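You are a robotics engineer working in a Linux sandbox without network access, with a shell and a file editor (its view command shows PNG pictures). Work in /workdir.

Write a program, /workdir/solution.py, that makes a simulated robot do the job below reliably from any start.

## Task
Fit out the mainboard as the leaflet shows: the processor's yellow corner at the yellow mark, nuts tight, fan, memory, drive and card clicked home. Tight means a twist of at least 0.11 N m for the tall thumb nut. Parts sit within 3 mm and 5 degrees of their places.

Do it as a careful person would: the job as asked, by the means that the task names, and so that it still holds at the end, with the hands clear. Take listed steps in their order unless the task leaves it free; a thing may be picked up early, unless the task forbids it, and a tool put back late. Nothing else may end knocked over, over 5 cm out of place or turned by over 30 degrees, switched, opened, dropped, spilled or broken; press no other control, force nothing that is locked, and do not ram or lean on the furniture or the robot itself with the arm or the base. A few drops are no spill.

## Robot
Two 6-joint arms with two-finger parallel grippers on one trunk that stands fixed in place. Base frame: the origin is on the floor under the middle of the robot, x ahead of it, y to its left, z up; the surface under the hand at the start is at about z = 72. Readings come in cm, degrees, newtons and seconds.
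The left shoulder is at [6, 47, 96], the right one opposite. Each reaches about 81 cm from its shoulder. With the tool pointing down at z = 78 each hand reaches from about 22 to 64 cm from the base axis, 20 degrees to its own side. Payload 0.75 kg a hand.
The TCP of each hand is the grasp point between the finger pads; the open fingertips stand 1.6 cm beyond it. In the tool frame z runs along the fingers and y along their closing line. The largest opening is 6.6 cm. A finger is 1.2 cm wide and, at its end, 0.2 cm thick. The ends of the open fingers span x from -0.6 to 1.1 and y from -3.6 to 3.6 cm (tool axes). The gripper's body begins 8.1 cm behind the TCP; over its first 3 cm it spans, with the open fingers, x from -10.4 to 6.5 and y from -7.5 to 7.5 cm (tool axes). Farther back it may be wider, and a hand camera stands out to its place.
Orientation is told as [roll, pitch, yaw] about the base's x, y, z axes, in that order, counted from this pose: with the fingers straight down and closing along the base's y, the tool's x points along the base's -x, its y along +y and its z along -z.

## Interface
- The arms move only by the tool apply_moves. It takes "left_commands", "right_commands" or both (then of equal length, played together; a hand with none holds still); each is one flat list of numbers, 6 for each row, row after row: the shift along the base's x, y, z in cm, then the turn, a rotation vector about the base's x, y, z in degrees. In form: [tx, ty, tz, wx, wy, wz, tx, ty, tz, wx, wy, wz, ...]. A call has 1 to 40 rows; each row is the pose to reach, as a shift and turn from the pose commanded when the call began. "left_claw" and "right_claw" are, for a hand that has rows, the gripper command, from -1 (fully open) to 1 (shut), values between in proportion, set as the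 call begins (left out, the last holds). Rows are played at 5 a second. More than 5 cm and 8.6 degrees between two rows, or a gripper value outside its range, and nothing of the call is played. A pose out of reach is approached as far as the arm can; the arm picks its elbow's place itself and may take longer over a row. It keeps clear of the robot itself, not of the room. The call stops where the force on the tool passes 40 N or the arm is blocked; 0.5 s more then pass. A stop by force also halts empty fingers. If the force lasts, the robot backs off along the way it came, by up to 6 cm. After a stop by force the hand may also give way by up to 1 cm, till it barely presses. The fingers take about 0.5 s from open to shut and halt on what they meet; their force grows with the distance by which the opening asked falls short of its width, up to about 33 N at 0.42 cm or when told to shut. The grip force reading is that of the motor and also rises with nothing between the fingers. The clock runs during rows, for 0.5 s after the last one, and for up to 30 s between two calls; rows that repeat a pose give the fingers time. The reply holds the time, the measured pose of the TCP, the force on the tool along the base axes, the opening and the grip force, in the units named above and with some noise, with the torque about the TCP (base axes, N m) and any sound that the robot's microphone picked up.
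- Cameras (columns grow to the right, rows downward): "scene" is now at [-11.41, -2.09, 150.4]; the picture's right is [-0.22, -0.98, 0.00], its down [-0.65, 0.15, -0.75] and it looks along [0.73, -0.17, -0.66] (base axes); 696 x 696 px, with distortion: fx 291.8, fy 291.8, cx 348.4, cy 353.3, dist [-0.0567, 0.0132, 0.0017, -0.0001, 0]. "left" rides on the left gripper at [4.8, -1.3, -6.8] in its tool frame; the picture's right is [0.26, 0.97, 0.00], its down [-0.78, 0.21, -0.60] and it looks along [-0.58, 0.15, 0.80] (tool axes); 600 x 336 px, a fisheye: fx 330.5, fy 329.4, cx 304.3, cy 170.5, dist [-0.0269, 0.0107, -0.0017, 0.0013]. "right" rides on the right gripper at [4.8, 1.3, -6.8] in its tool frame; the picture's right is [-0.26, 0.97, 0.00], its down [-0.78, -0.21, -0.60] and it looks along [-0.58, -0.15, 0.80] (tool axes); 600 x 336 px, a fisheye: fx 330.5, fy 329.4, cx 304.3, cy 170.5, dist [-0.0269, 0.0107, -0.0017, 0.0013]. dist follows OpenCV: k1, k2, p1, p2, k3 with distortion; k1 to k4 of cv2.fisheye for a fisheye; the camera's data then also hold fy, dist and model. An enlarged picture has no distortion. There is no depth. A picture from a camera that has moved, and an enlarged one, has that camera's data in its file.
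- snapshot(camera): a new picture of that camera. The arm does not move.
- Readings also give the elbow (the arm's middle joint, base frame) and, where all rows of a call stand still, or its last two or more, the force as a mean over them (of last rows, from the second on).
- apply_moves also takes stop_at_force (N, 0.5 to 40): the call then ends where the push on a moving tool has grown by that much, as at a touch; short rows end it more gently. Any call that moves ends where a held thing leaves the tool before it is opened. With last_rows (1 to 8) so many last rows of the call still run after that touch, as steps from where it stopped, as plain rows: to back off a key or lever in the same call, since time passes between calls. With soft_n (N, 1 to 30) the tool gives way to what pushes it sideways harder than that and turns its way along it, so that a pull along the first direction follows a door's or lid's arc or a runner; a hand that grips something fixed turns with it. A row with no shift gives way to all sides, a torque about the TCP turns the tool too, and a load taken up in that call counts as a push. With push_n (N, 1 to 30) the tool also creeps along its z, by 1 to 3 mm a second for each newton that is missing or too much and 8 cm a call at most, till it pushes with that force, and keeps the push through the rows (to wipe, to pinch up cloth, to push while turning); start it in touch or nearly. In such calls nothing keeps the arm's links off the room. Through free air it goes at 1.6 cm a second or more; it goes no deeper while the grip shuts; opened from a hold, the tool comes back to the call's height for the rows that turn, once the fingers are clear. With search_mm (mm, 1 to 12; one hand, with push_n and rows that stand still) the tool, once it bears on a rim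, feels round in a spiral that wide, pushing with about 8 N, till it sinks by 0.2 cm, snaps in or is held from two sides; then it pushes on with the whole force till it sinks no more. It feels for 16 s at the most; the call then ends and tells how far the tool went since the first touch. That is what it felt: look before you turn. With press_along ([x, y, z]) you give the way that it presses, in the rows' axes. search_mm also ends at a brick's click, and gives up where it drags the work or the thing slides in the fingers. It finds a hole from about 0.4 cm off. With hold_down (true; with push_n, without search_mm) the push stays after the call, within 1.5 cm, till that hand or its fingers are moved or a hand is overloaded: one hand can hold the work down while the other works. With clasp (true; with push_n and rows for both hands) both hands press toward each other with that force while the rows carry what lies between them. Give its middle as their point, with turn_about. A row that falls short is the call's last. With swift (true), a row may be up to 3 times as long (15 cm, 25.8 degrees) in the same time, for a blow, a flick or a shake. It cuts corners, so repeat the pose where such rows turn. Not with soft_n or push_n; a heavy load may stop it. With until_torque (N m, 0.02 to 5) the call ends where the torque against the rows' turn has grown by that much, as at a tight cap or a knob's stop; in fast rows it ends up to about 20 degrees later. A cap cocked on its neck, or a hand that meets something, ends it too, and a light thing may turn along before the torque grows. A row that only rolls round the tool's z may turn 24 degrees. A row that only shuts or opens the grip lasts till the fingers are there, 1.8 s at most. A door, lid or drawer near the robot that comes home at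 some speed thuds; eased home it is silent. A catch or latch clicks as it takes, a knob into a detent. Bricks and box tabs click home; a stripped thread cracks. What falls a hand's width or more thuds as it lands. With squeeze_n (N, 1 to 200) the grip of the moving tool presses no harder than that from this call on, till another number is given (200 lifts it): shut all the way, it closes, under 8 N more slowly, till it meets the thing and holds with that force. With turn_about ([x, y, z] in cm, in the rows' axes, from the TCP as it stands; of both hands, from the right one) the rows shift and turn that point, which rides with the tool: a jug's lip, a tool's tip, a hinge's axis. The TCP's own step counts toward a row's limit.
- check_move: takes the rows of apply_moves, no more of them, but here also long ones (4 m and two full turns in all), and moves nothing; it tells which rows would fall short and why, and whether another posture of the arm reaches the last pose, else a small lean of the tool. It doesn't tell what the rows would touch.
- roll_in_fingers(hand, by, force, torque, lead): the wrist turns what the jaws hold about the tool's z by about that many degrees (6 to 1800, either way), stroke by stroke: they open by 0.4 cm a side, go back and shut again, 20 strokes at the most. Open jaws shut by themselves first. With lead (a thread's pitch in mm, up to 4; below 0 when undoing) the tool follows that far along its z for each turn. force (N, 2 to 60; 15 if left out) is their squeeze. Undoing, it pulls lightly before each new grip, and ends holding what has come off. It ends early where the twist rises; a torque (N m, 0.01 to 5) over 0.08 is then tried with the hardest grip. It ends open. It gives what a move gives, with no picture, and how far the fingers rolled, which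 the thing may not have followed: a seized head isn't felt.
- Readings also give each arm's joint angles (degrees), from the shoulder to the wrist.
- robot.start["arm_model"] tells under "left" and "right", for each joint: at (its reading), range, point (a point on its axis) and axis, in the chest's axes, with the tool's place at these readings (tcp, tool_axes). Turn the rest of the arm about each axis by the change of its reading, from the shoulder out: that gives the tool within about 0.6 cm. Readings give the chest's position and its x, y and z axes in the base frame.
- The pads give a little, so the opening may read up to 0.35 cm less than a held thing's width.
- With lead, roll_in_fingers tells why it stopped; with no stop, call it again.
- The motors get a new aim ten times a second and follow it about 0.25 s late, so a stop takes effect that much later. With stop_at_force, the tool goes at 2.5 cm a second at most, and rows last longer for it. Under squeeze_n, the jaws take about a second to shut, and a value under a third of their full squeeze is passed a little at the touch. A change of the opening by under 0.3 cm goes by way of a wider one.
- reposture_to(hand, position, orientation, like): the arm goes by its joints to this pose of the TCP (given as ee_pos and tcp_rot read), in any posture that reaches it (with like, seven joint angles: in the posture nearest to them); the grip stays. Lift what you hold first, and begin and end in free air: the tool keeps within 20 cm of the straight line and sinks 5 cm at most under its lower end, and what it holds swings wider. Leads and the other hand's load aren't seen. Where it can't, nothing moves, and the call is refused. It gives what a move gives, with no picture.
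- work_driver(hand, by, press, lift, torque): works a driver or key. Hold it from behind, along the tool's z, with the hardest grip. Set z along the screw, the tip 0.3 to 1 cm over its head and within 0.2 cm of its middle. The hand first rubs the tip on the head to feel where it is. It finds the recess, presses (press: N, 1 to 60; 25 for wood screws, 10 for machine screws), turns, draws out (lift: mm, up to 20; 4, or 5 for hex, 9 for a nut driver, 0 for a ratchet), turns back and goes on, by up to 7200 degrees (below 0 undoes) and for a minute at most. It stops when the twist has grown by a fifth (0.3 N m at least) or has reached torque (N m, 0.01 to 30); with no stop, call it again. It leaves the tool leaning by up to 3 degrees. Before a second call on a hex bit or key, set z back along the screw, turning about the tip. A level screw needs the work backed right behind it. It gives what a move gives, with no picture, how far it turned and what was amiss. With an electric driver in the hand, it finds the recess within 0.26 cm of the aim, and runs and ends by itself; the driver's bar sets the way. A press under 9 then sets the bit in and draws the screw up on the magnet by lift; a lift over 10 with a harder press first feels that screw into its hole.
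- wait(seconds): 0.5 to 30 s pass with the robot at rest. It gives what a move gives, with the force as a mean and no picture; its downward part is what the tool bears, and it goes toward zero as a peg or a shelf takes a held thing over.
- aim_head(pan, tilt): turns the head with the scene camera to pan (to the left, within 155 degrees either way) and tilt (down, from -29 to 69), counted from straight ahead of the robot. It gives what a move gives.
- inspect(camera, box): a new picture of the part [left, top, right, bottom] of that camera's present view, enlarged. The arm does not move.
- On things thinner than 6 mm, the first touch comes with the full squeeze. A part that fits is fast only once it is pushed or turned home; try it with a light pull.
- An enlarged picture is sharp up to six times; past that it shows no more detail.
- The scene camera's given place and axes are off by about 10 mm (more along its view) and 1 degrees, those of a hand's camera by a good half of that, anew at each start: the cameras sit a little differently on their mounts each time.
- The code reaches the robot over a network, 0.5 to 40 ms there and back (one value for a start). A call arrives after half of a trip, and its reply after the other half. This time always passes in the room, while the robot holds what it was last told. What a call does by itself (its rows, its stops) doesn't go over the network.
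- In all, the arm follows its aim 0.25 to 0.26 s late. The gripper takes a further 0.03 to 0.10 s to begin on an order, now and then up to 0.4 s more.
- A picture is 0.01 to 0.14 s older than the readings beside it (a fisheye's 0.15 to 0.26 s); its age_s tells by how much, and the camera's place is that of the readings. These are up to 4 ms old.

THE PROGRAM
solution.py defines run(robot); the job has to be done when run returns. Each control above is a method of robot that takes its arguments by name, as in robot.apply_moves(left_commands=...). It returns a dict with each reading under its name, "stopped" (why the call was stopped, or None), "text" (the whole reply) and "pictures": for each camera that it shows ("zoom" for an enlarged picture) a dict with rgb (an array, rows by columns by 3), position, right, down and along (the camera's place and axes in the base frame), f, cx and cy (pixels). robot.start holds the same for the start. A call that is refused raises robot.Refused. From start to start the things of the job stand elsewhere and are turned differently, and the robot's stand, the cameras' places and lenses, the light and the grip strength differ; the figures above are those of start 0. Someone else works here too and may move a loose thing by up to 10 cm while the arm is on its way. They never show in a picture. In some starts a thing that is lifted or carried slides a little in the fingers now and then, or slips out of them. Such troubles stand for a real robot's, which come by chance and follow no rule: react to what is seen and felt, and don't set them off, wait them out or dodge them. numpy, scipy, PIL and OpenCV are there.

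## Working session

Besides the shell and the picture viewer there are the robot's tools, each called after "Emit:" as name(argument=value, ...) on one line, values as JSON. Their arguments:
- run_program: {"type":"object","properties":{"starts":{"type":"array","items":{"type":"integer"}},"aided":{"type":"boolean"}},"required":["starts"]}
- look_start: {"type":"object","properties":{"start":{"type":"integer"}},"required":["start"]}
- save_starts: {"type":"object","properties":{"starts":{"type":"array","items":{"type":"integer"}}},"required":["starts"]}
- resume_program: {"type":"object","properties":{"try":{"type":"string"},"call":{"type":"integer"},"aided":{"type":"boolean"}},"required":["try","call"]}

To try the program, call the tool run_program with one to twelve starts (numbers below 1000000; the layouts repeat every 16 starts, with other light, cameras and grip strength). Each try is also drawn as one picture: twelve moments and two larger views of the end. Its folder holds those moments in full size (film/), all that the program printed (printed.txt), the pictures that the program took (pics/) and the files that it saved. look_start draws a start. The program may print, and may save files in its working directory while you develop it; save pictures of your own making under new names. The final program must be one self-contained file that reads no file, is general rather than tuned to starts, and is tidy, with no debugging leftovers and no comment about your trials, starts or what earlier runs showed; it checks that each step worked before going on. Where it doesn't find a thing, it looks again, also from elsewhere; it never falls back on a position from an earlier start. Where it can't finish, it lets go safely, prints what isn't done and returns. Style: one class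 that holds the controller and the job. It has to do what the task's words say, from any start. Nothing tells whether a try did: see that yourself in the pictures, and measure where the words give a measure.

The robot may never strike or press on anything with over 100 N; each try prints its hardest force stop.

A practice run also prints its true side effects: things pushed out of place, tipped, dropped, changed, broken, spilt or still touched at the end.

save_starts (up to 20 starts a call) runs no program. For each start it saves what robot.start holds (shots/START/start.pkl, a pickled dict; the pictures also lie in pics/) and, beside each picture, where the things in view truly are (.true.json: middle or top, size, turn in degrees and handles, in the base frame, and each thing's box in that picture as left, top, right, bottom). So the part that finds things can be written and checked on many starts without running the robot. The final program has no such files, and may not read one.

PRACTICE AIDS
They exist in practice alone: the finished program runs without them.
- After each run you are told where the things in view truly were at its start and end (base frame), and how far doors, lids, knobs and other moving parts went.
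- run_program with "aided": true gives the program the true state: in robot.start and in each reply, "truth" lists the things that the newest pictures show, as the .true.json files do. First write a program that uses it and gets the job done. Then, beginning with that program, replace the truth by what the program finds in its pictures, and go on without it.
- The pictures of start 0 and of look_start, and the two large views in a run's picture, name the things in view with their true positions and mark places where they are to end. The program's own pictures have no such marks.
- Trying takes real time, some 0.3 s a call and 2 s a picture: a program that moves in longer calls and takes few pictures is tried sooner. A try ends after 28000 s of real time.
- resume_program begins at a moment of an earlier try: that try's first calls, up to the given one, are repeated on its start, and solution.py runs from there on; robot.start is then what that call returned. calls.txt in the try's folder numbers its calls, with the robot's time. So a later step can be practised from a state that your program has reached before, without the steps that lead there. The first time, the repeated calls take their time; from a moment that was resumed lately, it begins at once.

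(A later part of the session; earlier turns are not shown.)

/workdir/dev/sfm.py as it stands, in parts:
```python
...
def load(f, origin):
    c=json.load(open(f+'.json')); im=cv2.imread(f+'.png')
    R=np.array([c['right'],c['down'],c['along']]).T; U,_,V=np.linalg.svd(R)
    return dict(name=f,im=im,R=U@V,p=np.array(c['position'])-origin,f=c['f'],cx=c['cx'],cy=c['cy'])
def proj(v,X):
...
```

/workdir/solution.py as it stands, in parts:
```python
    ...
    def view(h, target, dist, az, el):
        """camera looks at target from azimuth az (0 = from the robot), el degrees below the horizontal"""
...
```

View /workdir/view/m.png

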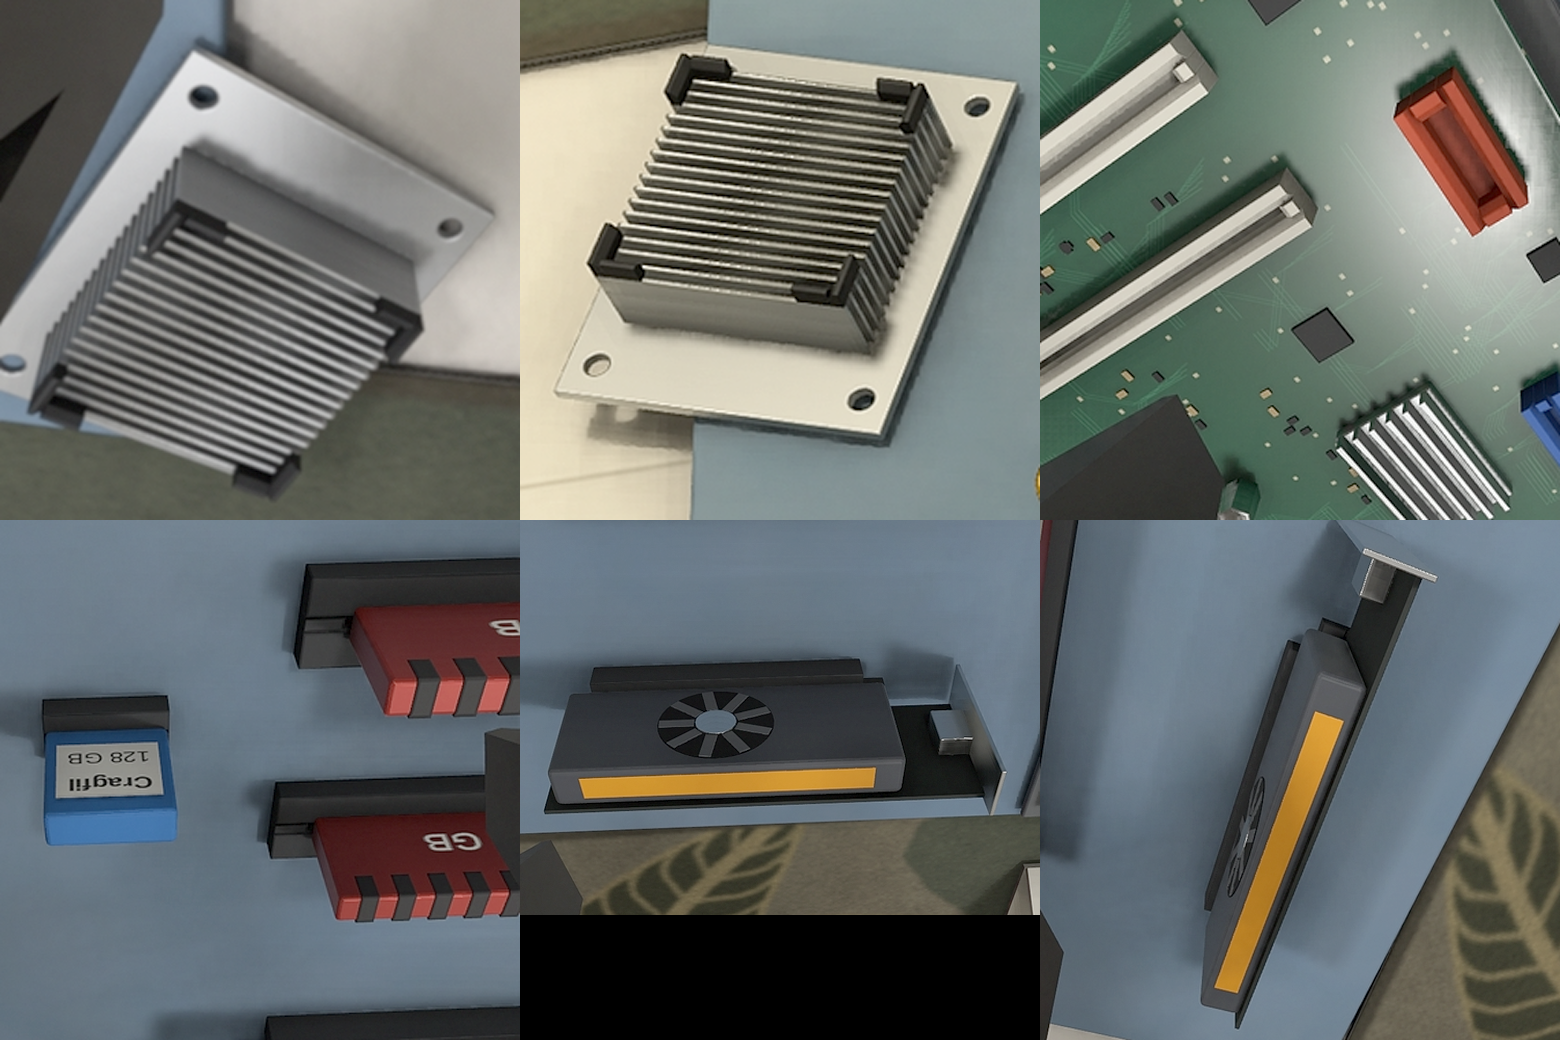

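```bash
cd /workdir; mkdir -p src; cat > src/a_geo.py <<'EOF'
from types import SimpleNamespace as Record

import cv2
import numpy as np
from scipy.spatial import ConvexHull
from scipy.spatial.transform import Rotation

# ---------------------------------------------------------------- poses (4 x 4, cm)

X, Y, Z = np.eye(3)
DEG = np.pi / 180


def pose(at=(0, 0, 0), turn=(0, 0, 0)):
    """A pose from a place and a rotation, given as a matrix or as a rotation vector in degrees."""
    turn = np.array(turn, float)
    T = np.eye(4)
    T[:3, :3] = turn if turn.ndim == 2 else Rotation.from_rotvec(turn, degrees=True).as_matrix()
    T[:3, 3] = at
    return T


def inv(T):
    return np.linalg.inv(T)


def unit(v):
    return v / (np.linalg.norm(v, axis=-1, keepdims=True) + 1e-12)


def place(T, points):
    return np.asarray(points, float) @ T[:3, :3].T + T[:3, 3]


def nudge(T, step):
    """T shifted by step[:3] and turned about its own origin by step[3:] (degrees), in the outer axes."""
    return pose(T[:3, 3] + step[:3], pose(turn=step[3:])[:3, :3] @ T[:3, :3])


def step_to(goal, T):
    """The step that nudges T to goal."""
    turn = Rotation.from_matrix(goal[:3, :3] @ T[:3, :3].T).as_rotvec(degrees=True)
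    return np.r_[goal[:3, 3] - T[:3, 3], turn]


def shifted(T, by):
    return pose(by) @ T


def spread(shift, turn):
    """The covariance of a step, from standard deviations in cm and degrees."""
    return np.diag(np.r_[np.broadcast_to(shift, 3), np.broadcast_to(turn, 3)].astype(float) ** 2)


def cross_matrix(v):
    return np.cross(np.asarray(v)[..., None, :], -np.eye(3))

EOF
cat > src/b_solids.py <<'EOF'

# ---------------------------------------------------------------- shapes made of convex solids

FACES = 26


def box(x, y, z, colour):
    """A box between the given limits; a single number stands for plus and minus that."""
    x, y, z = [(-v, v) if np.isscalar(v) else v for v in (x, y, z)]
    return np.array([[a, b, c] for a in x for b in y for c in z], float), colour


def prism(outline, z, colour):
    return np.array([[a, b, c] for a, b in outline for c in z], float), colour


def disc(radius, z, colour, sides=FACES - 2):
    angles = np.arange(sides) * 2 * np.pi / sides
    return prism(radius * np.c_[np.cos(angles), np.sin(angles)], z, colour)


def moved(solids, at=(0, 0, 0), turn=(0, 0, 0)):
    T = pose(at, turn)
    return [(place(T, corners), colour) for corners, colour in solids]


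def copies(solids, places):
    return [s for at in places for s in moved(solids, (*at, 0))]


def shape(solids, spacing=0.05):
    """Prepares solids for ray casting (face planes) and for fitting (points along their edges)."""
    planes, edges, first = [], [], 0
    for corners, _ in solids:
        hull = ConvexHull(corners)
        faces = hull.equations[np.unique(hull.equations.round(5), axis=0, return_index=True)[1]]
        planes.append(np.r_[faces, np.repeat(faces[:1], FACES - len(faces), 0)])
        for f, others in enumerate(hull.neighbors):
            for k, g in enumerate(others):
                a, b = hull.equations[[f, g], :3]
                if g > f and a @ b < 0.9999:
                    edges.append([*(first + np.delete(hull.simplices[f], k)), *a, *b])
        first += len(corners)
    corners, edges = np.concatenate([c for c, _ in solids]), np.array(edges)
    ends = edges[:, :2].astype(int)
    run = corners[ends[:, 1]] - corners[ends[:, 0]]
    length = np.linalg.norm(run, axis=1)
    count = np.maximum(length / spacing, 1).astype(int) * (length > 0.03)
    edge = np.repeat(np.arange(len(edges)), count)
    part = (np.arange(len(edge)) - (np.cumsum(count) - count)[edge] + 0.5) / count[edge]
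    low, high = (np.array([pick(c, 0) for c, _ in solids]) for pick in (np.min, np.max))
    return Record(planes=np.array(planes), colours=np.array([c for _, c in solids], float), low=low, high=high,
                  corners=corners, points=corners[ends[edge, 0]] + part[:, None] * run[edge],
                  ends=ends[edge], part=part,
                  along=unit(run)[edge], weight=(length / np.maximum(count, 1))[edge],
                  normals=edges[edge, 2:].reshape(-1, 2, 3))


def cast(form, eye, rays):
    """Where rays from eye first meet a shape: the multiple of each ray, the solid and the face's normal."""
    rays32 = np.where(np.abs(rays) < 1e-9, 1e-9, rays).astype(np.float32)
    near, far = np.zeros((len(rays), len(form.low)), np.float32), np.float32(np.inf)
    for k in range(3):
        a, b = ((side[:, k] - eye[k]).astype(np.float32) / rays32[:, k, None] for side in (form.low, form.high))
        near, far = np.maximum(near, np.minimum(a, b)), np.minimum(far, np.maximum(a, b))
    ray, solid = np.nonzero(near <= far + 1e-5)
    slope = np.einsum('pfk,pk->pf', form.planes[solid, :, :3], rays[ray])
    slope[np.abs(slope) < 1e-12] = 1e-12
    reach = -(form.planes[..., :3] @ eye + form.planes[..., 3])[solid] / slope
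    entry = np.where(slope < 0, reach, -np.inf)
    face, depth = entry.argmax(1), entry.max(1)
    hit = np.flatnonzero((depth > 0) & (depth <= np.where(slope > 0, reach, np.inf).min(1)))
    hit = hit[np.argsort(-depth[hit])]
    out = Record(depth=np.full(len(rays), np.inf), solid=np.full(len(rays), -1), normal=np.zeros((len(rays), 3)))
    out.depth[ray[hit]], out.solid[ray[hit]] = depth[hit], solid[hit]
    out.normal[ray[hit]] = form.planes[solid[hit], face[hit], :3]
    return out

EOF
cat > src/d_vision.py <<'EOF'

# ---------------------------------------------------------------- fitting shapes to pictures


def view_of(picture):
    """A picture with its lens and its camera's pose as the robot gives it."""
    u, _, v = np.linalg.svd(np.c_[picture['right'], picture['down'], picture['along']])
    return Record(rgb=np.asarray(picture['rgb'], np.float32), pose=pose(picture['position'], u @ v),
                  f=np.array([picture['f'], picture.get('fy', picture['f'])]),
                  centre=np.array([picture['cx'], picture['cy']]), blurred={},
                  model=picture.get('model'), dist=picture.get('dist'), gain=np.ones(3))


def project(view, points):
    seen = (points - view.pose[:3, 3]) @ view.pose[:3, :3]
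    flat = seen[..., :2] / np.maximum(seen[..., 2:], 1e-3)
    r2 = np.minimum((flat ** 2).sum(-1, keepdims=True), 1e4) + 1e-12
    if view.model == 'fisheye':
        angle = np.arctan(np.sqrt(r2))
        flat = flat * angle * np.polyval([*view.dist[::-1], 1], angle ** 2) / np.sqrt(r2)
    elif view.model:
        k1, k2, p1, p2, k3 = view.dist
        flat = flat * (np.polyval([k3, k2, k1, 1], r2) + 2 * (flat @ [p2, p1])[..., None]) + r2 * [p2, p1]
    return view.centre + view.f * flat


def in_picture(view, pixels, margin=3):
    return ((pixels > margin) & (pixels < np.array(view.rgb.shape[1::-1]) - 1 - margin)).all(-1)


def colours_at(view, pixels, blur=0.6):
    if blur not in view.blurred:
        view.blurred[blur] = cv2.GaussianBlur(view.rgb, (0, 0), blur)
    rows = pixels.reshape(len(pixels), -1, 2).astype(np.float32)
    found = cv2.remap(view.blurred[blur], rows, None, cv2.INTER_LINEAR, borderMode=cv2.BORDER_REPLICATE)
    return found.reshape(*pixels.shape[:-1], 3)


def look_along(view, things, rays):
    """The nearest of the things (shape, pose) on each ray: its number, depth, normal and shaded colour."""
    out = Record(thing=np.full(len(rays), -1), depth=np.full(len(rays), np.inf),
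                 normal=np.zeros((len(rays), 3)), colour=np.zeros((len(rays), 4)))
    for k, (form, T) in enumerate(things):
        hit = cast(form, place(inv(T), view.pose[:3, 3]), rays @ T[:3, :3])
        nearer = hit.depth < out.depth
        out.thing[nearer], out.depth[nearer] = k, hit.depth[nearer]
        out.normal[nearer], out.colour[nearer] = hit.normal[nearer] @ T[:3, :3].T, form.colours[hit.solid[nearer]]
    out.colour[:, :3] *= 0.65 + 0.35 * out.normal[:, 2:].clip(0, 1)
    return out


def outline(view, form, T, others=(), side=1.2, count=700):
    """Points on the edges that a shape at T shows, with the colours to expect `side` pixels to either side."""
    eye = view.pose[:3, 3]
    facing = np.einsum('nfk,nk->nf', form.normals, place(inv(T), eye) - form.points) > 0
    sharp = (form.normals[:, 0] * form.normals[:, 1]).sum(1) < 0.9
    index = np.flatnonzero((facing[:, 0] != facing[:, 1]) | (facing[:, 0] & sharp))
    points, along = place(T, form.points[index]), form.along[index] @ T[:3, :3].T
    pixels = project(view, points)
    run = (project(view, points + 0.01 * along) - pixels) / 0.01
    length = np.cumsum(np.linalg.norm(run, axis=1) * form.weight[index] * in_picture(view, pixels))
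    gap = max(2.0, length[-1] / (2.5 * count))
    keep = np.flatnonzero(np.diff(length // gap, prepend=0))
    index, points, along, pixels, run = (a[keep] for a in (index, points, along, pixels, run))
    across, rays = unit(run[:, ::-1] * [1, -1]), points - eye
    aside = unit(np.cross(rays, along)) * 0.01
    aside *= side / ((project(view, points + aside) - pixels) * across).sum(1, keepdims=True)
    met = look_along(view, [(form, T), *others], np.r_[rays, rays + aside, rays - aside])
    thing, depth = met.thing.reshape(3, -1), met.depth.reshape(3, -1)
    normal, colour = met.normal.reshape(3, -1, 3), met.colour.reshape(3, -1, 4)
    slack = 1 - 0.04 / np.linalg.norm(rays, axis=1)
    differ = (np.abs(colour[1] - colour[2]).sum(1) > 1) | ((normal[1] * normal[2]).sum(1) < 0.8)
    covered = ((thing[1:] > 0) & (depth[1:] < 1 - 12 * (1 - slack))).any(0)
    ok = (depth[0] > slack) & (differ | (thing[1] != thing[2])) & ~covered
    contrast = (colour[1, :, :3] - colour[2, :, :3]) * view.gain
    known = (colour[1:, :, 3] > 0).all(0) & (np.linalg.norm(contrast, axis=1) > 45)
    return Record(index=index[ok], points=points[ok], pixels=pixels[ok], across=across[ok], gap=gap,
                  contrast=(unit(contrast) * known[:, None])[ok], own=(thing[1:] == 0)[:, ok], colour=colour[1:, ok])


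def sensitivity(view, edges, centre):
    """How the edge points move in the picture (2 x 6 each) as their shape is nudged about centre."""
    slopes = np.stack([project(view, edges.points + 0.01 * axis) - edges.pixels for axis in (X, Y, Z)], -1) / 0.01
    return np.concatenate([slopes, -DEG * slopes @ cross_matrix(edges.points - centre)], -1)


def strength(change, contrast):
    """The size of a change of colour, counting only the expected direction where there is one."""
    size = np.sqrt((change ** 2).sum(-1))
    return np.where(contrast.any(-1), (change * contrast).sum(-1).clip(0), 0.8 * size)


def edge_marks(view, edges, reach):
    """For each edge point, the offsets and weights of the best few picture edges along its normal."""
    offsets = np.arange(-reach - 1.5, reach + 1.6, 0.5)
    line = edges.pixels[:, None] + offsets[:, None] * edges.across[:, None]
    along = edges.across[:, None, ::-1] * [1, -1]
    profile = sum(colours_at(view, line + k * along) for k in (-1.5, 0, 1.5)) / 3
    rise = strength(profile[:, 2:] - profile[:, :-2], edges.contrast[:, None])
    before, peak, after = rise[:, :-2], rise[:, 1:-1], rise[:, 2:]
    weight = peak / (peak + 2.5 + 0.04 * profile[:, 2:-2].mean(-1)) * ((peak >= before) & (peak > after))
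    where = offsets[2:-2] + 0.25 * ((after - before) / np.maximum(2 * peak - before - after, 1e-6)).clip(-1, 1)
    best = np.argsort(-weight, 1)[:, :4]
    return np.take_along_axis(where, best, 1), np.take_along_axis(weight, best, 1) ** 2


def share_out(where, weight, width):
    """Shares each edge point among its marks: how far it is trusted, and the offset it asks for."""
    like = weight * np.exp(-0.5 * (where / width) ** 2)
    total = like.sum(1) + 1e-12
    return total / (total + 0.12), (like * where).sum(1) / total


def refine(view, form, T, prior, cov, others=(), reaches=(6, 3, 2)):
    """Draws a shape from T onto the picture's edges, held by a prior pose with covariance cov."""
    stiff = inv(cov)
    for reach in reaches:
        edges = outline(view, form, T, others)
        if len(edges.index) < 12:
            return Record(pose=T, cov=cov, support=0.0, count=0, seen=0.0, score=0.0)
        where, weight = edge_marks(view, edges, reach)
        slopes = np.einsum('nk,nkj->nj', edges.across, sensitivity(view, edges, T[:3, 3]))
        off, step = step_to(T, prior), np.zeros(6)
        worth = min(edges.gap / 6, 1.0)
        for width in np.geomspace(reach / 2, max(reach / 5, 0.6), 7):
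            trust, ask = share_out(where - (slopes @ step)[:, None], weight, width)
            info = (slopes.T * trust) @ slopes * worth / width ** 2
            step += np.linalg.solve(info + stiff, slopes.T @ (trust * ask) * worth / width ** 2 - stiff @ (off + step))
        T = nudge(T, step)
    agree = (weight * np.exp(-0.5 * ((where - (slopes @ step)[:, None]) / 0.7) ** 2)).max(1)
    agree = agree / (agree + 0.12) * 1.12
    strain = (off + step) @ stiff @ (off + step)
    return Record(pose=T, cov=inv(info / 4 + stiff), info=info / 4, support=agree.mean(), count=len(agree),
                  seen=agree.sum() * edges.gap, score=agree.mean() - 0.002 * strain)


def match(view, edges, pixels, side):
    """How well the edges fit when put at each row of pixels, judged at a blur of about `side` pixels."""
    a, b = (colours_at(view, pixels + k * side * edges.across, 0.6 * side) for k in (1, -1))
    rise = strength(a - b, edges.contrast.astype(np.float32))
    return (rise / (rise + 8 + 0.08 * (a + b).mean(-1))).mean(1)


def fit(view, form, prior, cov, others=(), tries=3):
    """Finds a shape near its prior pose, searching as widely as the covariance asks."""
    edges = outline(view, form, prior, others, count=150)
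    if len(edges.index) < 12:
        return refine(view, form, prior, prior, cov, others)
    root = np.linalg.cholesky(cov)
    doubt = np.sqrt(((sensitivity(view, edges, prior[:3, 3]) @ root) ** 2).sum((1, 2)).mean())
    starts = [prior]
    if doubt > 2.5:
        side = round(float(np.clip(doubt / 5, 1.5, 5)), 1)
        edges = outline(view, form, prior, others, side, 200)
        slopes = sensitivity(view, edges, prior[:3, 3]) @ root
        random = np.random.default_rng(0)
        draws, scale = random.normal(size=(2500, 6)) * 1.3, 1.3 * side / doubt
        for _ in range(4):
            pixels = edges.pixels + np.tensordot(draws, slopes, (1, 2))
            value = match(view, edges, pixels, side) - 0.001 * (draws ** 2).sum(1)
            leaders = []
            for _ in range(10):
                leaders.append(value.argmax())
                value[np.abs(pixels[:, ::8] - pixels[leaders[-1], ::8]).mean((1, 2)) < 0.8 * side] = -1
            best = draws[leaders]
            draws = np.r_[best, np.repeat(best, 60, 0) + random.normal(size=(600, 6)) * scale]
            scale *= 0.7
        starts += [nudge(prior, root @ draw) for draw in best[:tries]]
    best = max((refine(view, form, T, prior, cov, others, (5, 3)) for T in starts), key=lambda found: found.score)
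    return refine(view, form, best.pose, prior, cov, others, (2,))

EOF
cat > src/e_arm.py <<'EOF'

# ---------------------------------------------------------------- the arms' kinematics

DOWN = np.diag([-1.0, 1.0, -1.0])
JOINTS = [0, 1, 3, 4, 5, 6]


def arm_of(model, chest):
    """An arm's joint axes, ranges and link lengths, from the robot's description of it."""
    points, axes = place(chest, np.array(model['point'])[JOINTS]), unit(np.array(model['axis'])[JOINTS]) @ chest[:3, :3].T
    at, tool = np.array(model['at'])[JOINTS], chest @ pose(model['tcp'], np.transpose(model['tool_axes']))
    upper, fore = points[2] - points[1], points[4] - points[2]
    return Record(shoulder=points[1], sense=np.sign(axes[0, 2]), range=np.array(model['range'])[JOINTS],
                  upper=np.linalg.norm(upper), fore=np.linalg.norm(fore), hand=np.linalg.norm(tool[:3, 3] - points[4]),
                  crank=np.arccos(unit(upper) @ unit(fore)) / DEG - at[2])


def forward(arm, q):
    """The tool's pose at joint angles q, and the joints' places and axes."""
    s = arm.sense
    links = [(0, s * Z, q[0]), (0, Y, q[1] - arm.crank), (arm.upper, Y, q[2] + arm.crank),
             (0, s * Z, q[3]), (arm.fore, Y, q[4]), (0, s * Z, q[5])]
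    T, points, axes = pose(arm.shoulder), [], []
    for length, axis, angle in links:
        T = T @ pose(length * Z, axis * angle)
        points.append(T[:3, 3])
        axes.append(T[:3, :3] @ axis)
    return T @ pose(arm.hand * Z), np.array(points), np.array(axes)


def jacobian(arm, q):
    """The tool's step (cm, degrees) for a degree of each joint."""
    T, points, axes = forward(arm, q)
    return np.r_[np.cross(axes, T[:3, 3] - points).T * DEG, axes.T]


def inverse(arm, T):
    """Joint angles for tool poses (elbow up), and by how many degrees they stay clear of limits and of full stretch."""
    wrist = T[..., :3, 3] - arm.hand * T[..., :3, 2] - arm.shoulder
    out, up = np.hypot(wrist[..., 0], wrist[..., 1]), wrist[..., 2]
    fold = (out ** 2 + up ** 2 - arm.upper ** 2 - arm.fore ** 2) / (2 * arm.upper * arm.fore)
    bend = np.arccos(fold.clip(-1, 1))
    swing = np.arctan2(wrist[..., 1], wrist[..., 0])
    lean = np.arctan2(out, up) - np.arctan2(arm.fore * np.sin(bend), arm.upper + arm.fore * np.cos(bend))
    fore = Rotation.from_euler('ZY', np.stack([swing, lean + bend], -1).reshape(-1, 2)).as_matrix()
    rest = np.swapaxes(fore, 1, 2).reshape(*swing.shape, 3, 3) @ T[..., :3, :3]
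    q = np.stack([arm.sense * swing, lean + arm.crank * DEG, bend - arm.crank * DEG,
                  arm.sense * np.arctan2(rest[..., 1, 2], rest[..., 0, 2]), np.arccos(rest[..., 2, 2].clip(-1, 1)),
                  arm.sense * np.arctan2(rest[..., 2, 1], -rest[..., 2, 0])], -1) / DEG
    room = np.minimum(q - arm.range[:, 0], arm.range[:, 1] - q).min(-1)
    room = np.minimum.reduce([room, bend / DEG - 8 - 100 * (fold - 1).clip(0), q[..., 4] - 12, 100 - np.abs(q[..., 3])])
    return q, room

EOF
cat > dev/lib.py <<'EOF'
import glob, json, pickle, sys, os, time
for _f in sorted(glob.glob('/workdir/src/[a-e]_*.py')): exec(compile(open(_f).read(), _f, 'exec'))
np.set_printoptions(precision=2, suppress=True, linewidth=200)
def load_pic(f):
    c = json.load(open(f+'.json')); c['rgb'] = cv2.imread(f+'.png')[..., ::-1]
    v = view_of(c); v.name = f
    return v
def tool_of(r, h): return pose(r[h+'_ee_pos'], Rotation.from_euler('xyz', r[h+'_tcp_rot'], degrees=True).as_matrix() @ DOWN)
def overlay(view, things, others=(), s=2, gamma=.75, crop=None, count=2500):
    im = cv2.resize((255*(view.rgb[..., ::-1]/255)**gamma).astype(np.uint8), None, fx=s, fy=s, interpolation=cv2.INTER_CUBIC)
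    for k, (form, T) in enumerate(things):
        e = outline(view, form, T, [t for j, t in enumerate(things) if j != k]+list(others), count=count)
        for p in e.pixels:
            cv2.circle(im, tuple(int(v) for v in ((p+.5)*s-.5)*16), 12, [(255,0,255),(0,255,255),(0,0,255),(255,255,0)][k % 4], -1, cv2.LINE_AA, 4)
    if crop is not None: im = im[int(crop[1]*s):int(crop[3]*s), int(crop[0]*s):int(crop[2]*s)]
    return im
def sheet(ims, cols, size=None, out='/workdir/view/m.png'):
    if size: ims = [cv2.resize(i, None, fx=size/max(i.shape[:2]), fy=size/max(i.shape[:2]), interpolation=cv2.INTER_AREA) for i in ims]
    H = max(i.shape[0] for i in ims); W = max(i.shape[1] for i in ims)
    ims = [np.pad(i, ((0, H-i.shape[0]), (0, W-i.shape[1]), (0, 0))) for i in ims]
    while len(ims) % cols: ims.append(ims[0]*0)
    cv2.imwrite(out, np.vstack([np.hstack(ims[i:i+cols]) for i in range(0, len(ims), cols)]))
EOF
cat > /tmp/t.py <<'EOF'
exec(open('/workdir/dev/lib.py').read())
L, s = pickle.load(open('runs/004_start3/log.pkl','rb'))
chest=pose([0,0,96])
for h in ('left','right'):
    arm=arm_of(s['arm_model'][h],chest); print(arm)
    E=[];Q=[]
    for n,k,r,p in L[:55]:
        if n=='apply_moves':
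            q=np.array(r[h+'_joint angles'])[JOINTS]; T=tool_of(r,h)
            E.append(step_to(forward(arm,q)[0],T)); Q.append(inverse(arm,T)[0]-q)
    print(np.mean(E,0),np.std(E,0),np.abs(Q).max(0))
EOF
python3 /tmp/t.py
```

```text
namespace(shoulder=array([ 6., 47., 96.]), sense=np.float64(-1.0), range=array([[-175.,  175.],
       [-104.,   70.],
       [   2.,  178.],
       [-175.,  175.],
       [-105.,  126.],
       [-175.,  175.]]), upper=np.float64(30.583508628017153), fore=np.float64(30.00006833325551), hand=np.float64(19.971264356569915), crank=np.float64(-11.232607552189293))
[ 0.01  0.   -0.01  0.    0.03 -0.04] [0.02 0.01 0.03 0.06 0.04 0.05] [0.15 0.34 0.67 0.12 0.38 0.23]
namespace(shoulder=array([  6., -47.,  96.]), sense=np.float64(1.0), range=array([[-175.,  175.],
       [-104.,   70.],
       [   2.,  178.],
       [-175.,  175.],
       [-105.,  126.],
       [-175.,  175.]]), upper=np.float64(30.587123107608527), fore=np.float64(29.99953332970364), hand=np.float64(19.97132694639993), crank=np.float64(-11.21845140491184))
[-0.01 -0.01 -0.   -0.02  0.03  0.04] [0.02 0.02 0.02 0.04 0.07 0.05] [0.09 0.08 0.08 0.12 0.18 0.17]
```

```bash
cd /workdir; cat > dev/exp_head.py <<'EOF'
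exec(open('/workdir/dev/lib.py').read())
class Rig:
    def __init__(s, robot):
        s.robot = robot; s.log = []; s.r = robot.start; s.start = {a: b for a, b in robot.start.items() if a != 'pictures'}
        s.arm = {h: arm_of(s.r['arm_model'][h], pose([0, 0, 96])) for h in ('left', 'right')} if 'arm_model' in s.r else None
        s.cmd = {h: tool_of(s.r, h) for h in ('left', 'right')}
    def call(s, name, **k):
        t = time.time(); r = getattr(s.robot, name)(**k)
        if 'left_ee_pos' in r: s.r = r
        s.log.append(dict(name=name, args=k, real=time.time()-t, reply={a: b for a, b in r.items() if a != 'pictures'}, pics=r.get('pictures', {}), last={a: b for a, b in s.r.items() if a != 'pictures'}, cmd=dict(s.cmd)))
        return r
    def rows(s, h, poses, **k):
        for i in range(0, len(poses), 40):
            P = poses[i:i+40]; rows = np.ravel([step_to(T, s.cmd[h]) for T in P]).tolist(); s.cmd[h] = P[-1]
            r = s.call('apply_moves', **{h+'_commands': rows}, **k)
            if r['stopped'] or 'out of reach' in r['text']: print('!', r['stopped'], [l for l in r['text'].split('\n') if 'reach' in l])
        return r
    def line(s, h, T, v=3, hold=1, **k):
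        d = step_to(T, s.cmd[h]); n = int(max(np.linalg.norm(d[:3])/v, np.linalg.norm(d[3:])/8))+1
        return s.rows(h, [nudge(s.cmd[h], d*(i+1)/n) for i in range(n)]+[T]*hold, **k)
    def joints(s, h, T, hold=1, **k):
        a = s.arm[h]; q0, q1 = inverse(a, s.cmd[h])[0], inverse(a, T)[0]
        for n in range(2, 80):
            P = [forward(a, q0+(q1-q0)*i/n)[0] for i in range(n+1)]
            P = [pose(s.cmd[h][:3, 3]+(T[:3, 3]-s.cmd[h][:3, 3])*i/n, p[:3, :3]) if 0 else p for i, p in enumerate(P)]
            d = np.array([step_to(b, c) for b, c in zip(P[1:], P)])
            if np.linalg.norm(d[:, :3], axis=1).max() < 4 and np.linalg.norm(d[:, 3:], axis=1).max() < 8.2: break
        return P[1:-1]+[T]*(hold+1)
    def save(s): pickle.dump((s.log, s.start), open('log.pkl', 'wb'))
EOF
cat > solution.py <<'EOF'
exec(open('/workdir/dev/exp_head.py').read())
def run(robot):
    g = Rig(robot); rng = np.random.default_rng(1)
    T = {t['name']: t for t in g.r['truth']}; b = np.array(T['test mainboard']['centre'])
    park = {'left': pose([25, 45, 100], DOWN), 'right': pose([25, -50, 100], DOWN)}
    for h in park: g.rows(h, g.joints(h, park[h]))
    for h in ('left', 'right'):
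        a = g.arm[h]; n = 0; last = None
        for trial in range(200000):
            if n == 14: break
            yaw = rng.uniform(-110, 110); tilt = rng.normal(size=2)*16
            R = pose(turn=[*tilt, 0])[:3, :3] @ pose(turn=[0, 0, yaw])[:3, :3] @ DOWN
            G = pose([b[0]+rng.uniform(-12, 3), b[1]+rng.uniform(-12, 12), rng.uniform(81.5, 89)], R)
            if inverse(a, G)[1] < 5 or np.linalg.norm(tilt) > 35: continue
            cam = place(G, [4.8, 0, -6.8]); d = R @ [-.4, 0, .9]; hit = cam+d*(74.5-cam[2])/d[2]
            if np.abs(hit[:2]-b[:2]).max() > 7: continue
            P = g.joints(h, G)
            if len(P) > (26 if n else 45) or min(p[2, 3] for p in P) < 81.3 or max(p[0, 3] for p in P) > b[0]+4: continue
            g.rows(h, P, **{h+'_claw': [-1, -.5, 0, .5][n % 4]}); n += 1
            g.call('snapshot', camera=h)
            if n % 4 == 1:
                v = view_of(robot.start['pictures']['scene']); u = project(v, place(G, [0, 0, -4]))
                g.call('inspect', camera='scene', box=[int(u[0]-45), int(u[1]-45), int(u[0]+45), int(u[1]+45)])
            if n == 2: g.call('inspect', camera=h, box=[0, 0, 600, 336])
            if n in (3, 6, 7, 10): g.call('inspect', camera=h, box=[200, 0, 400, 200])
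        g.line(h, shifted(g.cmd[h], [-3, 0, 6]))
        g.rows(h, g.joints(h, park[h]))
    if b[1] > 0:
        h = 'left'; G = pose(b+[2, 14.5, 10], DOWN); g.rows(h, g.joints(h, G), left_claw=1)
        g.line(h, shifted(G, [0, 0, -7.5]))
        r = g.line(h, shifted(g.cmd[h], [0, -6, 0]), v=.4, stop_at_force=20); print(r['left_ee_pos'], r['left_force'])
        g.cmd[h] = tool_of(r, h); g.line(h, shifted(g.cmd[h], [0, 2, 0])); g.line(h, shifted(g.cmd[h], [0, 0, 8]))
        g.call('snapshot', camera='scene')
    g.save()
    print({n: round(np.mean([l['real'] for l in g.log if l['name'] == n]), 2) for n in ('snapshot', 'inspect', 'apply_moves')})
EOF
```

```text
(no output)
```

Emit:
run_program(starts=[13,12], aided=true)

```text
start 13: the program ran to its end; ended at 109 s after 86 calls; force stops 0; side effects: none; picture: runs/005_start13/film.png
truly, at the start (base frame, cm): processor middle [47.0, 21.0, 74.4], turned -90.0 degrees; finned heatsink middle [50.0, 32.9, 74.6], turned 44.0 degrees; tall thumb nut middle [42.6, 21.4, 75.1], turned 28.0 degrees; tall thumb nut middle [36.8, 25.3, 75.1], turned 29.0 degrees; tall thumb nut middle [35.5, 32.2, 73.9], turned 28.0 degrees; tall thumb nut middle [40.7, 36.9, 75.1], turned -63.0 degrees; white heatsink fan middle [55.5, 21.0, 73.9], turned -90.0 degrees; red memory stick middle [39.9, -21.5, 75.0], turned 180.0 degrees; red memory stick middle [44.9, -21.5, 75.0], turned 180.0 degrees; plug-in drive middle [42.5, -33.0, 75.0], turned -90.0 degrees; graphics card middle [53.8, -22.0, 76.7], turned -90.0 degrees; blue kit board middle [48.5, 2.0, 73.2], turned -90.0 degrees; test mainboard middle [50.3, 2.0, 75.6], turned -90.0 degrees; mainboard leaflet middle [77.0, 15.7, 85.7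], turned -94.0 degrees; dropper cap middle [79.3, 53.8, 78.9], turned 0.0 degrees
truly, at the end (base frame, cm): processor middle [47.0, 21.0, 74.4], turned -90.0 degrees; finned heatsink middle [50.0, 32.9, 74.6], turned 44.0 degrees; tall thumb nut middle [42.6, 21.4, 75.1], turned 28.0 degrees; tall thumb nut middle [36.8, 25.3, 75.1], turned 29.0 degrees; tall thumb nut middle [35.5, 32.2, 73.9], turned 28.0 degrees; tall thumb nut middle [40.7, 36.9, 75.1], turned -63.0 degrees; white heatsink fan middle [57.1, 23.5, 73.9], turned -89.0 degrees; red memory stick middle [39.9, -21.5, 75.0], turned 180.0 degrees; red memory stick middle [44.9, -21.5, 75.0], turned 180.0 degrees; plug-in drive middle [42.5, -33.0, 75.0], turned -90.0 degrees; graphics card middle [53.8, -22.0, 76.7], turned -90.0 degrees; test mainboard middle [50.3, 2.0, 75.6], turned -90.0 degrees; blue kit board middle [48.5, 2.0, 73.2], turned -90.0 degrees; mainboard leaflet middle [77.0, 15.7, 85.7], turned -94.0 degrees; laptop battery middle [38.0, -59.0, 72.8], turned -89.0 degrees; solid state drive middle [47.0, -55.0, 72.7], turned -92.0 degrees
! stopped in row 5 (left hand): the force on the tool changed by as much as was asked; the commanded pose now lies on the row's line, as far along as the tool got []
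[51.86, 15.7, 77.74] [12.5, -8.6, -1.0]
{'snapshot': np.float64(1.89), 'inspect': np.float64(1.57), 'apply_moves': np.float64(1.83)}

start 12: the program ran to its end; ended at 96 s after 80 calls; force stops 0; side effects: none; picture: runs/005_start12/film.png
truly, at the start (base frame, cm): processor middle [37.0, 1.0, 74.4], turned -90.0 degrees; finned heatsink middle [46.6, 15.3, 74.6], turned 15.0 degrees; tall thumb nut middle [24.7, 0.4, 73.9], turned 51.0 degrees; tall thumb nut middle [23.9, 7.8, 73.9], turned -114.0 degrees; tall thumb nut middle [32.7, 14.8, 75.1], turned -4.0 degrees; tall thumb nut middle [24.8, 17.5, 73.9], turned 79.0 degrees; white heatsink fan middle [44.1, 2.9, 73.9], turned 26.0 degrees; red memory stick middle [29.9, -41.5, 75.0], turned -180.0 degrees; red memory stick middle [34.9, -41.5, 75.0], turned -180.0 degrees; plug-in drive middle [32.5, -53.0, 75.0], turned -90.0 degrees; graphics card middle [43.8, -42.0, 76.7], turned -90.0 degrees; test mainboard middle [40.3, -18.0, 75.6], turned -90.0 degrees; blue kit board middle [38.5, -18.0, 73.2], turned -90.0 degrees; mainboard leaflet middle [66.0, -4.7, 85.7], turned -94.0 degrees
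truly, at the end (base frame, cm): processor middle [37.0, 1.0, 74.4], turned -90.0 degrees; finned heatsink middle [46.6, 15.3, 74.6], turned 15.0 degrees; tall thumb nut middle [24.7, 0.4, 73.9], turned 51.0 degrees; tall thumb nut middle [23.9, 7.8, 73.9], turned -114.0 degrees; tall thumb nut middle [32.7, 14.8, 75.1], turned -4.0 degrees; tall thumb nut middle [24.8, 17.5, 73.9], turned 79.0 degrees; white heatsink fan middle [44.1, 2.9, 73.9], turned 26.0 degrees; red memory stick middle [29.9, -41.5, 75.0], turned -180.0 degrees; red memory stick middle [34.9, -41.5, 75.0], turned -180.0 degrees; plug-in drive middle [32.5, -53.0, 75.0], turned -90.0 degrees; graphics card middle [43.8, -42.0, 76.7], turned -90.0 degrees; blue brush middle [27.0, 56.3, 72.3], turned -82.0 degrees; plastic spudger middle [31.0, 56.0, 72.2], turned -94.0 degrees; alcohol pad middle [39.0, 55.0, 73.4], turned -90.0 degrees; solid state drive middle [37.0, -75.0, 72.7], turned -92.0 degrees; laptop battery middle [28.0, -79.0, 72.8], turned -89.0 degrees
{'snapshot': np.float64(1.85), 'inspect': np.float64(1.47), 'apply_moves': np.float64(1.97)}
```

```bash
cd /workdir; cat > /tmp/t.py <<'EOF'
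exec(open('/workdir/dev/lib.py').read())
ims=[]
for d in ('runs/005_start13','runs/005_start12'):
    L,s=pickle.load(open(d+'/log.pkl','rb'))
    for i,l in enumerate(L):
        if l['name']=='inspect' and l['args']['camera']=='scene':
            im=(255*(l['pics']['zoom']['rgb'][...,::-1]/255)**.6).astype(np.uint8); cv2.putText(im,f'{d[-2:]} {i}',(5,30),0,1,(0,255,255),2); ims.append(im)
        if l['name']=='inspect' and l['args']['box'][2]==600: p=l['pics']['zoom']; print(p['rgb'].shape,p['f'],p['cx'],p['cy'])
sheet(ims[:12],4,400)
EOF
python3 /tmp/t.py
```

```text
(600, 600, 3) 192.1 309.1 303.3
(600, 600, 3) 192.1 309.1 303.3
(600, 600, 3) 192.1 309.1 303.3
(600, 600, 3) 192.1 309.1 303.3
```

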